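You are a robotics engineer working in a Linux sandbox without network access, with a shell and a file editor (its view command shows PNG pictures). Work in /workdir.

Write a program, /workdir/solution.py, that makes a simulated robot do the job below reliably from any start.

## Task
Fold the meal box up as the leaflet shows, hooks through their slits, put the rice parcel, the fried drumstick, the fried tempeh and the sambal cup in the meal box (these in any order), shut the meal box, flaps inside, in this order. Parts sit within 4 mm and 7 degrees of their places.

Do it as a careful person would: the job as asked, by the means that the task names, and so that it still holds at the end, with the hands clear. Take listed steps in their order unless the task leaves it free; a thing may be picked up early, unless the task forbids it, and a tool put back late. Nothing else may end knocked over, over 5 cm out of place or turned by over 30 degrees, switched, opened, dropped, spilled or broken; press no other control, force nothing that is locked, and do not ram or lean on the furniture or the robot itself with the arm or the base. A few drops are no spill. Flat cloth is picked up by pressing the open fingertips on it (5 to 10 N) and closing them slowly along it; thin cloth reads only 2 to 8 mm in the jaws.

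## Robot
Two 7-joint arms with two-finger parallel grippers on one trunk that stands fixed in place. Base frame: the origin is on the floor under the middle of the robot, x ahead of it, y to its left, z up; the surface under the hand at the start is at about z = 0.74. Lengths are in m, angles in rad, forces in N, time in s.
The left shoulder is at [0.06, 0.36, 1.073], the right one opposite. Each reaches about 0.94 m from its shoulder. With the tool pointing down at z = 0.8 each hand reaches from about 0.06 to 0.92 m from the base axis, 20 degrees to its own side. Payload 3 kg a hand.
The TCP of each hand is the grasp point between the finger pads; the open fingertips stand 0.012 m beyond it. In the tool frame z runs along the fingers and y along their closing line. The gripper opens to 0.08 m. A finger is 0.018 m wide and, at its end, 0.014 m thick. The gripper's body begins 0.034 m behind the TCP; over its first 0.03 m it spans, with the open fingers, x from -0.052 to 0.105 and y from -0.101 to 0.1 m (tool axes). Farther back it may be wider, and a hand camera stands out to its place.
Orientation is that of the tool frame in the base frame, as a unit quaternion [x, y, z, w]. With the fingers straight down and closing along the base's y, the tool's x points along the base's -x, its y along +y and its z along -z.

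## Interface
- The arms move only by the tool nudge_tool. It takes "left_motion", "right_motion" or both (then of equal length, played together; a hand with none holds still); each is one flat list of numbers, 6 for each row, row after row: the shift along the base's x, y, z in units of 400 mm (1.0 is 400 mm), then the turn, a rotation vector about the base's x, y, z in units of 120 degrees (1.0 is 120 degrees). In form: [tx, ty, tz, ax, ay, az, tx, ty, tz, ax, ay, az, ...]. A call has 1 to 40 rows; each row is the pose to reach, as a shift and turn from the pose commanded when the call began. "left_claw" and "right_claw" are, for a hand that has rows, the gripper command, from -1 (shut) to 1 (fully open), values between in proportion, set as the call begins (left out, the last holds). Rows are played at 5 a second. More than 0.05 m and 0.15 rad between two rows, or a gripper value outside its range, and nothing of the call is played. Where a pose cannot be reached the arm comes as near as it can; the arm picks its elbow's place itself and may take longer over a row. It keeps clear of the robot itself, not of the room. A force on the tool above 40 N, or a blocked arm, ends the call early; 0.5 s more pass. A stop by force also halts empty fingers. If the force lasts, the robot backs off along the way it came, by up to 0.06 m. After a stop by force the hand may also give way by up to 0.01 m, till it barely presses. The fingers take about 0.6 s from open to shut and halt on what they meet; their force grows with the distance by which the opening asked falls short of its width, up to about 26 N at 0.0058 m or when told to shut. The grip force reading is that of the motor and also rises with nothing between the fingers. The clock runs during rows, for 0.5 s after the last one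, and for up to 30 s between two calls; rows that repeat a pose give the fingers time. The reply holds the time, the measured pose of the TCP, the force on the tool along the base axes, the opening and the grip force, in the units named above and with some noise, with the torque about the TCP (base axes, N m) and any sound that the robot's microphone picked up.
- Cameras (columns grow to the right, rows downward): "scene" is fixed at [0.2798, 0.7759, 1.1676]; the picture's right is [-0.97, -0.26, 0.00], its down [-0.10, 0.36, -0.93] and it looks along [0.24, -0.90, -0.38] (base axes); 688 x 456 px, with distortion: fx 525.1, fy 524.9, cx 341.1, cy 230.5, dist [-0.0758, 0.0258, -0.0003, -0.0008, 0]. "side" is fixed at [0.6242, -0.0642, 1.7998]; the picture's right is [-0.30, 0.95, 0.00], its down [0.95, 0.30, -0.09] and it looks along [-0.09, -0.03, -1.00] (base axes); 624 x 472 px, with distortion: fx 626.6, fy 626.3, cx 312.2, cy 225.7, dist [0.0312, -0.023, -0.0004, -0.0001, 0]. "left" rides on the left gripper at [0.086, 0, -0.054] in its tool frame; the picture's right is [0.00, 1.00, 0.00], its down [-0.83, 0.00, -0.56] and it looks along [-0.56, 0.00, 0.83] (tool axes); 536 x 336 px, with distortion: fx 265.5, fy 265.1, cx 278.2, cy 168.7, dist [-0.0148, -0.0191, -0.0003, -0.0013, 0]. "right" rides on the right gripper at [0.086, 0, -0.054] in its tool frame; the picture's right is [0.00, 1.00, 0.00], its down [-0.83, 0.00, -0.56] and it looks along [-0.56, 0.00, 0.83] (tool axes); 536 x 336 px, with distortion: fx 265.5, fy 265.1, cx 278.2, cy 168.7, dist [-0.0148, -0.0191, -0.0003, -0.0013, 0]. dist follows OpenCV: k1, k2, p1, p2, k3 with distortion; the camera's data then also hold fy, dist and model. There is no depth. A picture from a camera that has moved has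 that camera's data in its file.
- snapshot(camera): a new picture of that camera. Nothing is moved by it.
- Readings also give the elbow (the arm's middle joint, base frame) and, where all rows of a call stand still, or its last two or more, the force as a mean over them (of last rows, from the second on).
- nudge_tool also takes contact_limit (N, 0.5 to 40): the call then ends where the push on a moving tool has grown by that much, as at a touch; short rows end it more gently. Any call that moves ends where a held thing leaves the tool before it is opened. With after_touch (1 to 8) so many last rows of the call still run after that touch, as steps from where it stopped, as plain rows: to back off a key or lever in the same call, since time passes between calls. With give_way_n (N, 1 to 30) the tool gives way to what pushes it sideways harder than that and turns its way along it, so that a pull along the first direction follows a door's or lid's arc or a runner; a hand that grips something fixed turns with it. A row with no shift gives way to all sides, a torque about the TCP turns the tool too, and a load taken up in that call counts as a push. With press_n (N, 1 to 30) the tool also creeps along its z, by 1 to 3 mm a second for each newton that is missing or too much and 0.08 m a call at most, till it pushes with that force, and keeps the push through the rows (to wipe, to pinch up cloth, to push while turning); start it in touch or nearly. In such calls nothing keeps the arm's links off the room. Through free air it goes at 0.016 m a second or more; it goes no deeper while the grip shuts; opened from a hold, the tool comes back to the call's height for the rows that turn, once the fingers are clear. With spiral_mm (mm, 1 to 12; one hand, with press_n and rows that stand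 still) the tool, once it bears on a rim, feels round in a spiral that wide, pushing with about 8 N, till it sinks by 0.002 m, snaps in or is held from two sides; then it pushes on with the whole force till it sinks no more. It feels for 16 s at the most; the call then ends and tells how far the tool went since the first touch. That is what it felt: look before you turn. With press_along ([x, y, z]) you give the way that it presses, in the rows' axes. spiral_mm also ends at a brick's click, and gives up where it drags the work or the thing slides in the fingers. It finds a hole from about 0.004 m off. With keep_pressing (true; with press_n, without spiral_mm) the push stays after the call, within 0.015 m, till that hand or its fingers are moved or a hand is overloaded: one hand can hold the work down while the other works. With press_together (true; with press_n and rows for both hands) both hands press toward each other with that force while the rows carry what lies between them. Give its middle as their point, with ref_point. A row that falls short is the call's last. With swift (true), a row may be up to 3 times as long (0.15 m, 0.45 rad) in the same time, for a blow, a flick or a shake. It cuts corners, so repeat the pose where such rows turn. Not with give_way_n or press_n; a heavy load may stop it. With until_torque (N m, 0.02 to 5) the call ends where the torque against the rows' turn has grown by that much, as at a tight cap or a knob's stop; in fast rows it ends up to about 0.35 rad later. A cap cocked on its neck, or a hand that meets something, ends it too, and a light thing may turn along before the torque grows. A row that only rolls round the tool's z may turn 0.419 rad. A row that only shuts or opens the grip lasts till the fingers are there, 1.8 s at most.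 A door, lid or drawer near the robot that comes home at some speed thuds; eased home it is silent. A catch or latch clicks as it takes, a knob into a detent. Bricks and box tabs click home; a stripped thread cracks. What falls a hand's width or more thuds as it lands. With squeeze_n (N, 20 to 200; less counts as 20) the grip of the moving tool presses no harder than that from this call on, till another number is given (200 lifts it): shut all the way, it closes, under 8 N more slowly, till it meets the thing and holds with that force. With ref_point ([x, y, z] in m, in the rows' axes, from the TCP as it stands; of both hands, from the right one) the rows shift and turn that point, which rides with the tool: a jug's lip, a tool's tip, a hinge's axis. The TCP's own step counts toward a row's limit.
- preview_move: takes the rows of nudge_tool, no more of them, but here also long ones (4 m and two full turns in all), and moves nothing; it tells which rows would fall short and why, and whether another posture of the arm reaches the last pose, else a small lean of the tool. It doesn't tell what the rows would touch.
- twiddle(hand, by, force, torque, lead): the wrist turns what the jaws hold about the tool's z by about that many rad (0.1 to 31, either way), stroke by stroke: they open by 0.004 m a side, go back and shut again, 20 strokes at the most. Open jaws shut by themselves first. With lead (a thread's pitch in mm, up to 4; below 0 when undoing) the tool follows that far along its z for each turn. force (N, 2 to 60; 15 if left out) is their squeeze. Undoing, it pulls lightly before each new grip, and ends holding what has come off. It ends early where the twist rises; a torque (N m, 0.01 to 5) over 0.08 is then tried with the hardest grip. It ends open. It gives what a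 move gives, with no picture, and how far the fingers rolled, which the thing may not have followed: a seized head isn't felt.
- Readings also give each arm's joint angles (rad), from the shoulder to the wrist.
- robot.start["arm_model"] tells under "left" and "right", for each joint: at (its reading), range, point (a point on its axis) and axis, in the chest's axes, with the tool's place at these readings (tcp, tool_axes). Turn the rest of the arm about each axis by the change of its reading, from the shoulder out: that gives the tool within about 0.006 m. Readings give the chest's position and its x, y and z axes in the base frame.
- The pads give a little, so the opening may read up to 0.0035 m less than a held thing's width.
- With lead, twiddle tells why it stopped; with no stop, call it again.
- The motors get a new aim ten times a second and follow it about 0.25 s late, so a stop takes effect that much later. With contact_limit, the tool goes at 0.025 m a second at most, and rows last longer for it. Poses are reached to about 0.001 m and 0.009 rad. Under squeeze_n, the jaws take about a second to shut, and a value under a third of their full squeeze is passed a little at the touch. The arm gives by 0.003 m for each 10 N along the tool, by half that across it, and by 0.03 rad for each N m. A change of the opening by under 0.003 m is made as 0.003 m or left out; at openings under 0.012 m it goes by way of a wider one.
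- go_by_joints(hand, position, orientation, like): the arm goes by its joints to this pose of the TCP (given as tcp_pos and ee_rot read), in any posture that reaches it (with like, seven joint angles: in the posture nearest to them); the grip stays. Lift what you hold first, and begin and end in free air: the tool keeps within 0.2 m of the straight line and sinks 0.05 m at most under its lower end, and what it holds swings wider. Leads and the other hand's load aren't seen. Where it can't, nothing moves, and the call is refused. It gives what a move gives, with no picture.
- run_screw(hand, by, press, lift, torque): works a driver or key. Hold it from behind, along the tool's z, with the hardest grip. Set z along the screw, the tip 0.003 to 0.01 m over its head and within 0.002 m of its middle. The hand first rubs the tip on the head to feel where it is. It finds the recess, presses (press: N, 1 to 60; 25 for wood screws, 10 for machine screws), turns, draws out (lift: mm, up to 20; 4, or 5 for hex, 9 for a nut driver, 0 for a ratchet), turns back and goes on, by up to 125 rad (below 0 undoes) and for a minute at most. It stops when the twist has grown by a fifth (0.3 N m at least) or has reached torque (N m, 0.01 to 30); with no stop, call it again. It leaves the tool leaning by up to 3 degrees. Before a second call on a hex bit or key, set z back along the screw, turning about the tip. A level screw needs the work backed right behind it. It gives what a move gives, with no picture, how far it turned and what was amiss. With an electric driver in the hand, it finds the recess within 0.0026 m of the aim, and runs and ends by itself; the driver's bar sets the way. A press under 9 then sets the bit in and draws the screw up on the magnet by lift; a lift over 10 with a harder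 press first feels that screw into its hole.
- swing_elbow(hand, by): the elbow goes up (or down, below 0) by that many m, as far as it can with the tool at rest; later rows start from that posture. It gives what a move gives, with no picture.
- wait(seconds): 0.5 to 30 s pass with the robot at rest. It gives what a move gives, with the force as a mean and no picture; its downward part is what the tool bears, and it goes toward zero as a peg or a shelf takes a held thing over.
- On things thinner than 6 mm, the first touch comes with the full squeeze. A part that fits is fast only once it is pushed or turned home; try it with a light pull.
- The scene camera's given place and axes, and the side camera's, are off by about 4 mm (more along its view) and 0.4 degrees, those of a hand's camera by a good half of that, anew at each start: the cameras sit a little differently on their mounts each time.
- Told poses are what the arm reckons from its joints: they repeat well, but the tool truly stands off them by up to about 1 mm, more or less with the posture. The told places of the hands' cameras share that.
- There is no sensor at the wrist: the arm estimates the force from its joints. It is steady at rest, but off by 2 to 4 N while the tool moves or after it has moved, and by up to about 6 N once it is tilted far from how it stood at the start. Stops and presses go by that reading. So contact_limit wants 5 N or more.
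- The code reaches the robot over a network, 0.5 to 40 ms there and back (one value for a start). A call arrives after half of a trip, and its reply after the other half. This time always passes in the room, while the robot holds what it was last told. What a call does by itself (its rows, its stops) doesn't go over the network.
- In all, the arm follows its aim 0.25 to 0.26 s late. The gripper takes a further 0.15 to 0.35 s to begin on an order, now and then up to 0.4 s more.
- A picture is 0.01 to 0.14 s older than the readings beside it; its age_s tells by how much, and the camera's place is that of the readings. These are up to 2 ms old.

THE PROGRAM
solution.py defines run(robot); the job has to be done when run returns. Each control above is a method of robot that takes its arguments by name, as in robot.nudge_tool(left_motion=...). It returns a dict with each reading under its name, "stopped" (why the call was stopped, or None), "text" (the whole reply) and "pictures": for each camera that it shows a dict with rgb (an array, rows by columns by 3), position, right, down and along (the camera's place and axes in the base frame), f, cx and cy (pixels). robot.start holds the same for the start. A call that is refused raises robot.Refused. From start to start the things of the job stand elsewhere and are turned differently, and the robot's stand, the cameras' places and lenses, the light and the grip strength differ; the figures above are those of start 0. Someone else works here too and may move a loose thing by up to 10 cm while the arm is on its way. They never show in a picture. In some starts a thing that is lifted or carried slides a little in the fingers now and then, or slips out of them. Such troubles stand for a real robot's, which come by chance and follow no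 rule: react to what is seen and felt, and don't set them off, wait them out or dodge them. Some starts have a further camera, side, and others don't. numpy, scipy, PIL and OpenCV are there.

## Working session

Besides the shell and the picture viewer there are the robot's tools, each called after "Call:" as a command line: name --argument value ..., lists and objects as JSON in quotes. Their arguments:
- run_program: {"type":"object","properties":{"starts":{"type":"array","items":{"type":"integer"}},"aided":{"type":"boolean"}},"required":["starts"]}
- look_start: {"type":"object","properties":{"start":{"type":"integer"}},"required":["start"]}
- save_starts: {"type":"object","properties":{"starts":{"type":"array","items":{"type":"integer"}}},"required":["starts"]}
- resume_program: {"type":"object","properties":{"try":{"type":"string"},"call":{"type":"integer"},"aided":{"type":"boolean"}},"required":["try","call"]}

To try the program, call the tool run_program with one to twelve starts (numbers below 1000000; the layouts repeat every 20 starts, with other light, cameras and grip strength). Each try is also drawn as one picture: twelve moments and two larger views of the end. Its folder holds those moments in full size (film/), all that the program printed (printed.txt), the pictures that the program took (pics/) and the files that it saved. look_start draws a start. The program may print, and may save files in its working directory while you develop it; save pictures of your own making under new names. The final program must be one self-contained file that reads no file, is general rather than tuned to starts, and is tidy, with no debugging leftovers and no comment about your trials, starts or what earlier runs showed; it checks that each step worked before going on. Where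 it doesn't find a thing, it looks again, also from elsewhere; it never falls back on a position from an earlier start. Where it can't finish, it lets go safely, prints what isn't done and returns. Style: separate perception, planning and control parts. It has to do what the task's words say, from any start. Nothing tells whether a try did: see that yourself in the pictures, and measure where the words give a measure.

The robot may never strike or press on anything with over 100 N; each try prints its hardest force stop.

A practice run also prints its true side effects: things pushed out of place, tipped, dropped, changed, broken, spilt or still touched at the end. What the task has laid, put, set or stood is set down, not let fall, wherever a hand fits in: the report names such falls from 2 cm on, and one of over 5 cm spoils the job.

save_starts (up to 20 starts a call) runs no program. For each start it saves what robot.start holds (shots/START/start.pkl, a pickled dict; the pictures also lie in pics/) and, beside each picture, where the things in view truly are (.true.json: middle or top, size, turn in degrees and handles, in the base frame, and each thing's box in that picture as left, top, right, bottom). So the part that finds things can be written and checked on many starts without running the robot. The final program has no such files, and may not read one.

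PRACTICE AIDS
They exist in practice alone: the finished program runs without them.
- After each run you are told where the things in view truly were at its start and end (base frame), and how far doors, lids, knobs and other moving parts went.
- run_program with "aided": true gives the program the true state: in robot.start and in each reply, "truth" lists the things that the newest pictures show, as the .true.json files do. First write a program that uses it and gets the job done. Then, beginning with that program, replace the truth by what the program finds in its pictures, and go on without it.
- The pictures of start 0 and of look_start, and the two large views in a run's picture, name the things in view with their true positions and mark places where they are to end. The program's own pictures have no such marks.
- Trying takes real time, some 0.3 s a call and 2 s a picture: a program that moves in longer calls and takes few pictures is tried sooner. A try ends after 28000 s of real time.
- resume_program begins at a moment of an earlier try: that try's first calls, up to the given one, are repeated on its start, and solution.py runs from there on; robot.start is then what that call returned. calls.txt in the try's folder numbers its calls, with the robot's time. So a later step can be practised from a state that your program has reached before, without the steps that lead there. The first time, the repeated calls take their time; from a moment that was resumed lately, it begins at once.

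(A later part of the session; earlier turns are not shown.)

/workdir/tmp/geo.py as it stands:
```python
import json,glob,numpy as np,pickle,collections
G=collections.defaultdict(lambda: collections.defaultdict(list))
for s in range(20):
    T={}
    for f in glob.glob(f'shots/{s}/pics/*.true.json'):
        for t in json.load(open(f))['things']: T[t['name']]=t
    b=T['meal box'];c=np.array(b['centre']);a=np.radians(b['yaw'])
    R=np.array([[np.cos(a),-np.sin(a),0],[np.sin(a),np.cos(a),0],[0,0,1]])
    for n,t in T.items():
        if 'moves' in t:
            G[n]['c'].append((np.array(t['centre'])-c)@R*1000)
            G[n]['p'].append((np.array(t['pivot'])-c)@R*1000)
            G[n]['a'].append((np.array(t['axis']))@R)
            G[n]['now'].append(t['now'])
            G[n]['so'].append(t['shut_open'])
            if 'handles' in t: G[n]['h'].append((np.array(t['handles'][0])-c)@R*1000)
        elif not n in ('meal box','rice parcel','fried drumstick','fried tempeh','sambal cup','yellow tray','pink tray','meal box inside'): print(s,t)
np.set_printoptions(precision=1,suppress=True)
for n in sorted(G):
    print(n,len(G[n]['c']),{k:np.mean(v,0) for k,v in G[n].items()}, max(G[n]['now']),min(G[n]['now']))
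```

```bash
cd /workdir && wc dev/*.py
```

```text
    38    123   2145 dev/clear.py
   119    601   5666 dev/ctl.py
    85    438   6206 dev/dbg.py
    30    126   2235 dev/fake.py
   165    822   6151 dev/geo.py
   668   3213  32111 dev/job.py
    28    105   1890 dev/kin.py
    81    411   6750 dev/ksim.py
    24    145   1614 dev/mk.py
   307   2144  14770 dev/plan.py
   421   2559  21962 dev/see.py
     2      9    114 dev/sub.py
    23     88   1509 dev/util.py
    37    176   2465 dev/vt.py
    40    127   2062 dev/x1.py
    15     57   1063 dev/x10.py
    11     39    678 dev/x2.py
    33    107   2413 dev/x3.py
     7     24    298 dev/x4.py
     8     33    514 dev/x5.py
    20     63   1039 dev/x6.py
    13     49    843 dev/x7.py
    31    113   1670 dev/x8.py
    13     47    629 dev/x9.py
  2219  11619 116797 total
```

```bash
cd /workdir && cat dev/geo.py dev/ctl.py
```

```text
import re
from contextlib import suppress
from functools import cached_property, partial

import cv2
import numpy as np
from scipy import ndimage
from scipy.spatial.transform import Rotation

# ======================================================================================
# Geometry. Lengths are in mm and angles in degrees throughout.
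# ======================================================================================

LEFT, RIGHT = 1, -1
HANDS = {LEFT: "left", RIGHT: "right"}
FAST = 220
TABLE = 740
TRAY_FLOOR = 4
TIP = 12


def vec(*values):
    return np.array(values, float)


def sin(angle):
    return np.sin(np.radians(angle))


def cos(angle):
    return np.cos(np.radians(angle))


def heading(v):
    return np.degrees(np.arctan2(v[1], v[0]))


def wrap(angle, period=360):
    return (angle + period / 2) % period - period / 2


def turn(axis, angle):
    return cv2.Rodrigues(np.radians(angle) * np.eye(3)["xyz".index(axis)])[0]


def steps(first, last, step):
    """Evenly spaced values from first to last, no more than step apart."""
    return np.linspace(first, last, int(np.ceil(abs(last - first) / step)) + 1)


class Pose:
    """A rigid placement. As a waypoint it also holds the speed (mm/s) at which it is approached."""

    def __init__(self, p=(0, 0, 0), R=np.eye(3), speed=FAST):
        self.p, self.R, self.speed = np.array(p, float), R, speed

    def __matmul__(self, other):
        return Pose(self.apply(other.p), self.R @ other.R, other.speed)

    def apply(self, points):
        return np.asarray(points, float) @ self.R.T + self.p

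    def inverse(self):
        return Pose(-self.p @ self.R, self.R.T)

    def shifted(self, x=0, y=0, z=0):
        return Pose(self.p + (x, y, z), self.R)

    def lifted_to(self, z):
        return self.shifted(z=max(0, z - self.p[2]))

    def at(self, speed):
        return Pose(self.p, self.R, speed)

    @property
    def yaw(self):
        return heading(self.R[:, 0])


def flat_pose(x, y, z, yaw):
    return Pose((x, y, z), turn("z", yaw))


# The box frame lies on the table under the middle of the floor, with y toward the lid and z up.
CARD = 1.5
FRONT, BACK = -1, 1
ENDS = {FRONT: "front", BACK: "back"}


class Panel:
    """A piece of the blank. Its crease frame has x across the panel, y along the crease and z inside."""

    def __init__(self, parent, hinge, outward, outline, slits=()):
        self.parent = parent
        self.crease = flat_pose(*hinge, CARD / 2, outward)
        self.outline = np.array(outline, float)
        self.slits = [np.array(slit, float) for slit in slits]
        self.length = np.max((self.outline - hinge) @ self.crease.R[:2, 0])

    def fold(self, angle):
        """The motion that takes the panel from flat to folded, with its parent lying flat."""
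        return self.crease @ Pose(R=turn("y", -angle)) @ self.crease.inverse()


def rectangle(x0, x1, y0, y1):
    return [(x0, y0), (x1, y0), (x1, y1), (x0, y1)]


def cut_blank():
    tab = vec((90.3, 62.6), (130.3, 62.6), (130.3, 93), (120.5, 105.6), (109.3, 112.6), (90.3, 113.6))
    hook = vec((130.3, 66.7), (135.5, 66.7), (141.5, 72), (141.5, 81), (135.5, 86.6), (130.3, 86.6))
    wing = vec((86, 119.3), (107.5, 138), (107.5, 209), (86, 226.7))
    tuck = [(82, 230.5), (79, 245), (64, 258.5), (-64, 258.5), (-79, 245), (-82, 230.5)]
    panels = {"floor": Panel(None, (0, 0), 0, rectangle(-88, 88, -58, 58))}
    for end in (FRONT, BACK):
        panels["wall", end] = Panel("floor", (0, 58 * end), 90 * end, rectangle(-90.3, 90.3, 58 * end, 116 * end))
    panels["lid"] = Panel(("wall", BACK), (0, 116), 90, rectangle(-86, 86, 116, 230.5))
    panels["tuck"] = Panel("lid", (0, 230.5), 90, tuck)
    for side in HANDS:
        outward = 90 - 90 * side
        slits = [rectangle(96.6 * side, 118.8 * side, 12.5 * end, 19.5 * end) for end in (FRONT, BACK)]
        panels["side", side] = Panel("floor", (88 * side, 0), outward,
                                     rectangle(88 * side, 146 * side, -57.5, 57.5), slits)
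        panels["wing", side] = Panel("lid", (86 * side, 0), outward, wing * (side, 1))
        for end in (FRONT, BACK):
            panels["tab", side, end] = Panel(("wall", end), (90.3 * side, 0), outward, tab * (side, end))
            panels["hook", side, end] = Panel(("tab", side, end), (130.3 * side, 0), outward, hook * (side, end))
    return panels


PANELS = cut_blank()
TABS = [("tab", side, end) for end in ENDS for side in HANDS]


def panel_poses(angles):
    """For each panel, the motion from its place in the flat blank to its place at these fold angles."""
    poses = {"floor": Pose()}
    for name, panel in PANELS.items():
        if panel.parent:
            poses[name] = poses[panel.parent] @ panel.fold(angles.get(name, 0))
    return poses


def lump(y, z, half_sizes, squareness=2):
    """Points on a rounded body about (0, y, z)."""
    around, up = np.meshgrid(np.arange(0, 360, 15), np.arange(-75, 90, 15))
    rays = np.stack([cos(up) * cos(around), cos(up) * sin(around), sin(up)], axis=-1).reshape(-1, 3)
    return rays / np.linalg.norm(rays, squareness, axis=1, keepdims=True) * half_sizes + (0, y, z)


class Food:
    """A food as convex parts. Its frame lies under its middle, with y along it; a turn by period leaves it alike."""

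    def __init__(self, name, colour, period, *parts):
        self.name, self.colour, self.period, self.parts = name, colour, period, parts
        self.width, self.length, self.height = np.ptp(np.vstack(parts), axis=0)


# A colour is a range of hues and the least saturation.
YELLOW, PINK, RED, FRIED, WHITE = ((45, 75), 0.35), ((300, 355), 0.23), ((-9, 15), 0.35), ((12, 41), 0.35), None
RICE = Food("rice parcel", WHITE, 180, lump(0, 16, (27.5, 36.5, 14.5), 3.3))
DRUMSTICK = Food("fried drumstick", FRIED, 360, lump(-21, 15, (21, 31, 14.5)), lump(25, 9, (10.5, 26, 9), 2.5))
TEMPEH = Food("fried tempeh", FRIED, 180, lump(0, 9, (17, 25, 9), 10))
CUP = Food("sambal cup", RED, 15, vec(*[(radius * cos(a), radius * sin(a), z) for a in range(0, 360, 15)
                                        for radius, z in ((14, 0), (21.5, 24), (21.5, 26))]))
# ======================================================================================
# Control
# ======================================================================================

class Setback(Exception):
    """A move was cut short, or a check showed that a step has not worked."""


class Arms:
    """Plays waypoints, given in a movable work frame, on both arms."""

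    def __init__(self, robot):
        self.robot = robot
        self.frame = Pose((0, 0, TABLE))
        self.reading = robot.wait(seconds=0.5)
        self.commanded = {hand: self.measured(hand) for hand in HANDS}
        self.clicks = 0
        self.still = True

    def read(self, hand, what):
        return np.array(self.reading[f"{HANDS[hand]}_{what}"], float)

    def measured(self, hand):
        return Pose(1000 * self.read(hand, "tcp_pos"), Rotation.from_quat(self.read(hand, "ee_rot")).as_matrix())

    def pose(self, hand):
        return self.frame.inverse() @ self.measured(hand)

    def aim(self, hand):
        return (self.frame.inverse() @ self.commanded[hand]).at(FAST)

    def gap(self, hand):
        return 1000 * float(self.read(hand, "finger_gap"))

    def wait(self, seconds):
        self.reading = self.robot.wait(seconds=float(np.clip(seconds, 0.5, 30)))
        self.still = True

    def go(self, hand, *way, gap=None, **options):
        self.move({hand: way}, {} if gap is None else {hand: gap}, **options)

    def pinch(self, hand):
        """Shut the fingers on a piece of card."""
        self.go(hand, gap=0)
        st(self, f'pinched {self.gap(hand):.2f}', hand)  #DEV
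        if not 0.3 < self.gap(hand) < 6:
            raise Setback("the fingers have missed the card")

    def move(self, ways, gaps=None, carrying=False, **options):
        """Move the hands together along their waypoints, with their openings set at the outset."""
        paths = {hand: interpolate(hand, self.commanded[hand], [self.frame @ pose for pose in way])
                 for hand, way in ways.items()}
        count = max(map(len, paths.values()))
        paths = {hand: path + path[-1:] * (count - len(path)) for hand, path in paths.items()}
        standing, done = dict(self.commanded), 0
        while done < count:
            stop = self.play({hand: path[done:done + 40] for hand, path in paths.items()}, gaps or {}, options)
            if not stop:
                done += 40
            elif "left the tool" not in stop and "contact_limit" in options:
                return
            elif "left the tool" in stop and not carrying:
                # Two open fingers on the card count as holding it, so that letting go of it stops the move.
                done += int(re.search(r"row (\d+)", stop)[1]) - 1
                paths = {hand: paths.get(hand, [standing[hand]] * count) for hand in HANDS}
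            else:
                raise Setback(f"a move was {stop}")

    def play(self, paths, gaps, options):
        """One call of the robot; returns why it was stopped, if it was."""
        call = dict(options)
        for hand, path in paths.items():
            origin, rows = self.commanded[hand], []
            for pose in path:
                rows += list((pose.p - origin.p) / 400)
                rows += list(Rotation.from_matrix(pose.R @ origin.R.T).as_rotvec() / np.radians(120))
            call[f"{HANDS[hand]}_motion"] = [float(value) for value in rows]
            if hand in gaps:
                call[f"{HANDS[hand]}_claw"] = float(np.clip(gaps[hand] / 40 - 1, -1, 1))
        try:
            self.reading = self.robot.nudge_tool(**call)
        except self.robot.Refused as refusal:
            raise Setback(f"a move was refused: {refusal}")
        self.still = False
        self.clicks += self.reading["text"].count("click")
        trace_text(self)  #DEV
        if self.reading["stopped"]:
            self.commanded = {hand: self.measured(hand) for hand in HANDS}
            return self.reading["stopped"]
        self.commanded.update({hand: path[-1] for hand, path in paths.items()})
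        short = [hand for hand in paths if f"{HANDS[hand]} hand out of reach" in self.reading["text"]]
        if short:
            log('SHORT', [(h, self.aim(h).p, self.pose(h).p, self.reading[HANDS[h] + '_joint angles']) for h in short])  #DEV
            self.commanded.update({hand: self.measured(hand) for hand in short})
            raise Setback("an arm fell short of its pose")

    def go_by_joints(self, hand, pose, like):
        """In free air: to a pose in the base frame, in the posture nearest to these joint angles."""
        try:
            self.reading = self.robot.go_by_joints(
                hand=HANDS[hand], position=(pose.p / 1000).tolist(),
                orientation=Rotation.from_matrix(pose.R).as_quat().tolist(), like=like.tolist())
        except self.robot.Refused as refusal:
            raise Setback(f"a move was refused: {refusal}")
        self.still = False
        trace_text(self)  #DEV
        self.commanded[hand] = pose
        if self.reading["stopped"] or np.linalg.norm(self.measured(hand).p - pose.p) > 3:
            self.commanded = {each: self.measured(each) for each in HANDS}
            raise Setback("an arm fell short of its pose")

    def settle(self, hand, spread):
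        """In free air: swing the elbow out or in, till the third joint leads the first by spread."""
        for _ in range(3):
            joints = self.read(hand, "joint angles")
            lack = spread - (joints[2] - joints[0])
            if abs(lack) < 0.3:
                break
            self.go_by_joints(hand, self.commanded[hand], joints + 0.6 * lack * vec(-1, 0, 1, 0, 0, 0, 0))
```

```bash
cd /workdir && cat dev/plan.py
```

```text
# ======================================================================================
# Planning. With the lid toward the robot, the side x > 0 of the box is the left hand's,
# so a hand's number (+1 or -1) also names its side.
# ======================================================================================

FINGER_HALF_WIDTH = 9
POINTING_DOWN = np.diag([1.0, -1.0, -1.0])
VANTAGES = (350, 310), (370, 190), (480, 400)

# For each food, in the order of packing: how far along it the fingers grip, about where they set it down,
# and in which directions they then push it, as they cannot let go of it next to a wall.
GRIPS = {RICE: -8, TEMPEH: 0, DRUMSTICK: -20, CUP: 0}
SPOTS = {RICE: (29, 4), TEMPEH: (-21, 4), DRUMSTICK: (-35, -23), CUP: (10, -33)}
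SHOVES = {RICE: (0, 90), TEMPEH: (0, 90), DRUMSTICK: (180,), CUP: ()}


def hand_axes(azimuth, pitch=0):
    """Fingers down with the camera toward azimuth, then pitched so that the camera sinks."""
    return turn("z", azimuth) @ turn("y", pitch) @ POINTING_DOWN


def outward(hand):
    return 90 - 90 * hand


def from_shoulder(hand, point):
    return point[:2] - vec(60, 360 * hand)


def bearing(hand, point):
    return heading(from_shoulder(hand, point))


def wrist_turn(hand, pose):
    """Roughly how far the last joint is from the middle of its range, for a pose in the base frame."""
    _, _, z, w = Rotation.from_matrix(pose.R @ POINTING_DOWN).as_quat()
    return wrap(2 * heading((w, z)) - 180 + 45 * hand - bearing(hand, pose.p))


def strain(hand, pose):
    """How near a pose in the base frame takes the arm to its limits, which lie at 1."""
    reach = np.linalg.norm(from_shoulder(hand, pose.p))
    return max(abs(wrist_turn(hand, pose)) / 155, reach / 790, -hand * pose.p[1] / 250)


def elbow_spread(hand, frame, wide=False):
    """The posture that keeps an arm's wrist out of the other's way, for a box at frame.

    Wide suits an arm that holds the blank while the other works nearer to the robot.
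    """
    own_side = np.clip(hand * frame.p[1] / 150, 0, 1.1)
    return 0.9 + 0.9 * own_side if wide else -0.1 - 0.7 * own_side


def interpolate(hand, start, way):
    """Rows of allowed size through base-frame waypoints, turning the way round that the wrist can."""
    rows = []
    for goal in way:
        twist = wrist_turn(hand, goal) - wrist_turn(hand, start) + bearing(hand, goal.p) - bearing(hand, start.p)
        tilt = Rotation.from_matrix(turn("z", -twist) @ goal.R @ start.R.T).as_rotvec()
        swing = abs(np.radians(twist)) + np.linalg.norm(tilt)
        need = max(max(np.linalg.norm(goal.p - start.p), 50 * swing) / (goal.speed / 5), swing / 0.145)
        count = max(1, int(np.ceil(need - 1e-6)))
        for t in np.arange(1, count + 1) / count:
            axes = turn("z", twist * t) @ Rotation.from_rotvec(tilt * t).as_matrix() @ start.R
            rows.append(Pose(start.p + (goal.p - start.p) * t, axes))
        start = goal
    return rows or [start]


def pushing(point, azimuth, lean=0, camera=-1):
    """The fingers' leading edge at point, pushing toward azimuth with their narrow faces.

    A positive lean puts the wrist ahead of the fingertips. The camera leads (+1) or trails (-1).
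    """
    axes = hand_axes(azimuth + 90 - 90 * camera, camera * lean)
    return Pose(vec(*point) - axes @ (FINGER_HALF_WIDTH * camera, 0, TIP), axes)


def lookout(side, height=260, out=170):
    return Pose((out * side, 0, height), hand_axes(outward(side), 10))


def calibration_poses(hand):
    """Places from which one camera sees the blank from three sides, from near and from far."""
    return [Pose((x * hand, y, z), hand_axes(outward(hand) + swing * hand, pitch)) for x, y, z, swing, pitch in
            ((-20, 75, 200, 110, 0), (-20, -75, 200, -110, 0), (70, -80, 150, 0, 0), (170, 110, 200, 0, 10))]


def survey_pose(hand, vantage):
    """In the base frame: high over the table, looking across it."""
    x, y = vantage
    return Pose((x, y * hand, TABLE + 420), hand_axes(180))


def roomiest(table, outline, yaw, near):
    """The place close to near at which an outline, turned by yaw, keeps clear of the other things."""
    xs, ys = np.meshgrid(table.edge + np.arange(70, 131, 5), np.arange(-250, 251, 5))
    places = np.column_stack([xs.ravel(), ys.ravel()])
    crowding = np.maximum(20 - table.room_at(places[:, None] + outline @ turn("z", yaw)[:2, :2].T), 0)
    cost = np.sum(crowding ** 2, axis=1) + np.sum((places - near) ** 2, axis=1) / 100
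    return flat_pose(*places[cost.argmin()], TABLE, yaw)


def folding_place(table):
    """The lid hangs over the table's edge, and there is room for the fingers beside the walls."""
    outline = vec(*[(x, y) for x in steps(-180, 180, 40) for y in steps(-130, 110, 20)])
    return roomiest(table, outline, 90, (table.edge + np.clip(520 - table.edge, 115, 130), 0))


def packing_place(table, frame):
    """The lid is away from the robot, with room for a hand between it and the leaflet."""
    return flat_pose(table.edge + 100, frame.p[1], TABLE, -90)


def holding_pose(hand, y):
    """The open fingers pressed on the floor of the blank."""
    return Pose((55 * hand, y, TIP - 7), hand_axes(outward(hand), 4))


def plan_slide(table, box, goal):
    """A hand, where it is to press on the blank, and the places through which it can so take it toward goal."""
    frame = box.frame
    swing, path = wrap(goal.yaw - frame.yaw), [frame]
    if abs(swing) > 16:
        for by in steps(0, swing, 8)[:-1]:
            path.append(roomiest(table, RIM[::6, 1:3], frame.yaw + by, (0.8 * path[-1].p + 0.2 * goal.p)[:2]))
    path = (path + [goal])[:15]

    def merit(choice):
        hand, press = choice
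        strains = []
        for pose in (place @ press for place in path):
            x, camera_x = pose.p[0], pose.apply((107, 0, 0))[0]
            if strain(hand, pose) > 1 or x < table.edge + 60 or camera_x > max(table.edge + 350, x + 50):
                break
            strains.append(strain(hand, pose))
        return len(strains) - max(strains, default=0)

    # Pressed on a side wall the blank follows a turn well; pressed on its floor, it does little more than shift.
    choices = [(hand, Pose((102 * side, 0, TIP - 3), hand_axes(azimuth)))
               for hand in HANDS for side in HANDS for azimuth in (0, 180) if box.angles["side", side] < 8]
    best = max(choices or [(hand, holding_pose(hand, 56)) for hand in HANDS], key=merit)
    return *best, path[:int(np.ceil(merit(best)))]


class Crease:
    """Finger poses for folding a panel whose parent lies flat, at one place along its crease."""

    def __init__(self, name, place, lean=0, camera=-1):
        panel = PANELS[name]
        self.frame, self.length, self.lean, self.camera = panel.crease, panel.length, lean, camera
        self.along = place * np.sum(panel.crease.R[:, 1])

    def edge(self, out, up, lean=None):
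        """The leading edge so far out from the crease and so far above the table."""
        lean = self.lean if lean is None else lean
        return self.frame @ pushing((out, self.along, up - CARD / 2), 180, lean, self.camera)

    def on_face(self, radius, angle, rise=0, lean=None):
        """The leading edge on the outer face of the panel folded to angle."""
        half = CARD / 2
        return self.edge(radius * cos(angle) + half * sin(angle),
                         radius * sin(angle) - half * cos(angle) + half + rise, lean)

    def sweep(self, last):
        """The way of a finger that gets under a loosened panel and raises it to the last angle."""
        low = 4 + 2 * FINGER_HALF_WIDTH * sin(max(-self.lean, 0))
        arc = [self.edge(self.length * cos(a) + 1, max(self.length * sin(a) - 11, low)) for a in steps(14, last, 11)]
        return [pose.at(100) for pose in [self.edge(self.length + 5, low)] + arc]


def wing_crease(table, frame, side):
    """A wing's crease, at a place that is well beyond the table's edge."""
    return Crease(("wing", side), np.clip(frame.apply((125 * side, 0, 0))[0] - table.edge + 28, 160, 195), 15)


def corner_pose(side, angle, slack, deeper=0):
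    """One open finger behind the front wall and the other on its tab, folded to angle."""
    gap, radius, height = 60, 27, 34
    along, normal = vec(side * cos(angle), sin(angle)), vec(side * sin(angle), -cos(angle))
    on_tab = vec(side * 90.3, -58) + radius * along + (CARD / 2 - deeper) * normal
    wall_y = -58 - CARD / 2 - slack
    on_wall = vec(on_tab[0] - side * np.sqrt(gap ** 2 - (on_tab[1] - wall_y) ** 2), wall_y)
    return pushing((*(on_tab + on_wall) / 2, height), heading(on_tab - on_wall) + 90 * side, -10, 1)


def tipping_pose(hand, angle):
    """The grip on a side wall with the box rolled about the crease of its back wall."""
    axes = hand_axes(-90, 45)
    return PANELS["wall", BACK].fold(-angle) @ Pose(vec(87.5 * hand, -4, 46) - axes @ (0, 0, TIP), axes)


def tipped_tab_pose(hand, deeper):
    """One of the open fingers on a back tab while the box lies on its back wall."""
    return pushing((hand * (91 - deeper), 35, 30), outward(-hand), -22)


def upright_tab_pose(hand, end, deeper):
    """One of the fingers, 20 mm open, on a tab of the upright box, with the hand clear of the wing."""
    return pushing((hand * (91 - deeper), 19 * end, 42), outward(-hand), -31)


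def food_grip(food):
    """The hand in the food's frame, with the fingertips high enough to clear a tray's rim."""
    return Pose((0, GRIPS[food], 11 + TIP), hand_axes(-90))


def plan_grip(hand, food, pose):
    """Of the ways to grip a food that lies at pose, the easiest on the wrist; skewed where none is in its range."""
    grips = [pose @ flat_pose(0, 0, 0, yaw) @ food_grip(food) for yaw in range(0, 360, food.period)]
    grip = min(grips, key=lambda each: abs(wrist_turn(hand, each) - 30 * hand))
    wrist = wrist_turn(hand, grip)
    return Pose(grip.p, turn("z", np.clip(wrist, -155, 155) - wrist) @ grip.R)


def footprint(food, pose):
    return [cv2.convexHull(np.float32(pose.apply(part)[:, :2]))[:, 0] for part in food.parts]


class Packing:
    """The room that the walls, the hooks and the other foods leave for one food in the box."""

    def __init__(self, food, packed):
        free = np.zeros((200, 200), np.uint8)
        free[43:158, 13:188] = 1
        hooks = [rectangle(79 * side, 88 * side, 13 * end, 19 * end) for side in HANDS for end in ENDS]
        others = [part for other, pose in packed.items() if other is not food for part in footprint(other, pose)]
        for outline in hooks + others:
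            cv2.fillConvexPoly(free, np.round(vec(*outline) + 100).astype(np.int32), 0)
        self.food, self.room = food, ndimage.distance_transform_edt(free) - ndimage.distance_transform_edt(1 - free)

    def gaps(self, points):
        return read_at(self.room, points[:, :2] + 100)

    def spot(self, held):
        """The hand's pose for setting down the food, held at this pose in the tool frame."""
        jaw, usual = self.food.width / 2 + 2.5, vec(*SPOTS[self.food], 0)
        low = np.vstack([held.apply(np.insert(part, 2, 0, axis=1)) for part in footprint(self.food, Pose())]
                        + [block((-9, 0, 9), (-jaw - 15, -jaw, jaw, jaw + 15), (0,))])
        knuckles = block((-10.5, 10.5), (-jaw - 26, jaw + 26), (0,))
        body = block((-20,), (-100, 100), (0,)) + block((-52.5,), (-16, 16), (0,))

        def hand_at(x, y, swing):
            return Pose((x, y, 14 + TIP), hand_axes(swing - 90))

        def merit(choice):
            pose = hand_at(*choice)
            jam = max(np.max(np.abs(pose.apply(knuckles)[:, :2]) - (86, 56)), pose.apply(body)[:, 1].max() - 57, 0)
            return min(self.gaps(pose.apply(low)).min(), 5) - 10 * jam - np.abs(choice - usual) @ (0.05, 0.05, 0.02)

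        best = max((vec(x, y, swing) for x in range(-40, 41, 4) for y in range(-40, 5, 4)
                    for swing in range(-24, 25, 8)), key=merit)
        return hand_at(*max((best + step - (3, 3, 3) for step in np.ndindex(7, 7, 7)), key=merit))

    def shove(self, pose, azimuth):
        """Where the shut fingers come down, meet the food and stop in pushing it as far as there is room; or None."""
        way = vec(cos(azimuth), sin(azimuth))
        outline = np.vstack(footprint(self.food, pose))
        least = min(self.gaps(outline).min(), 4)
        distance = next(d for d in range(200) if self.gaps(outline + (d + 1) * way).min() < least)
        middle = pose.apply((0, GRIPS[self.food], 0))[:2]
        touch = middle + way * (np.min((outline - middle) @ way) - np.abs(way) @ (12, FINGER_HALF_WIDTH))
        poses = [Pose((*np.clip(touch + d * way, (-59, -44), (59, 4)), 15 + TIP), hand_axes(-90))
                 for d in (-6, 0, distance)]
        fingers = poses[0].apply(block((-9, 9), (-14, 14), (0,)))
        fits = self.gaps(fingers).min() > 1 and (touch - poses[0].p[:2]) @ way > 3
        return poses if fits and distance > 4 and np.linalg.norm(poses[1].p[:2] - touch) < 8 else None


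def lid_point(angle, x, along, inward):
    """A point given from the lid's crease, with the lid so far forward of upright."""
    return vec(x, 59 - along * sin(angle) - inward * cos(angle), 58.75 + along * cos(angle) - inward * sin(angle))


def tuck_grip_pose(side, lid, tuck):
    """The jaws on the tuck flap, just above its crease."""
    grip = Pose((20 * side, 0, TIP + 5), hand_axes(outward(side)))
    return Pose(lid_point(lid, 0, 114.5, 0), turn("x", lid + tuck)) @ grip


def backing_pose(side, clear):
    """A corner of the shut fingers behind the middle of the back wall."""
    return pushing((25 * side, 60 + clear, 46), -90, -32)


def lid_push_pose(side, lid, along, x=0):
    """The shut fingers on the outside of the lid."""
    return Pose(lid_point(lid, x, along, -CARD / 2) + (0, 14, TIP), hand_axes(outward(side)))


def wing_pose(side, lid, overlap, depth, slant, twist=0):
    """The front one of the fingers, 24 mm apart, on a wing, so far inside the lid's edge and under it.

    At a slant of 50 degrees to the lid the other finger lies on the lid; a twist takes it farther in.
    """
    corner = Pose(lid_point(lid, (86.75 - overlap) * side, 84, depth), turn("x", lid - slant))
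    axes = hand_axes(outward(side), 27) @ turn("z", -twist * side)
    return corner @ Pose(axes @ (FINGER_HALF_WIDTH, -12 * side, -TIP), axes)


def tucking_pose(side, lid, y, z):
    """The fingers 74 mm apart, the front one's inner edge at (y, z) and the rear one on the lid."""
    gap = 74
    under_lid = (vec(0, y, z) - lid_point(lid, 0, 0, -CARD / 2)) @ (0, -cos(lid), -sin(lid))
    roll = turn("x", lid - 90 + np.degrees(np.arcsin(under_lid / gap)))
    return Pose((26 * side, y, z), roll) @ pushing((0, gap / 2, 0), outward(side), 8, 1)
```

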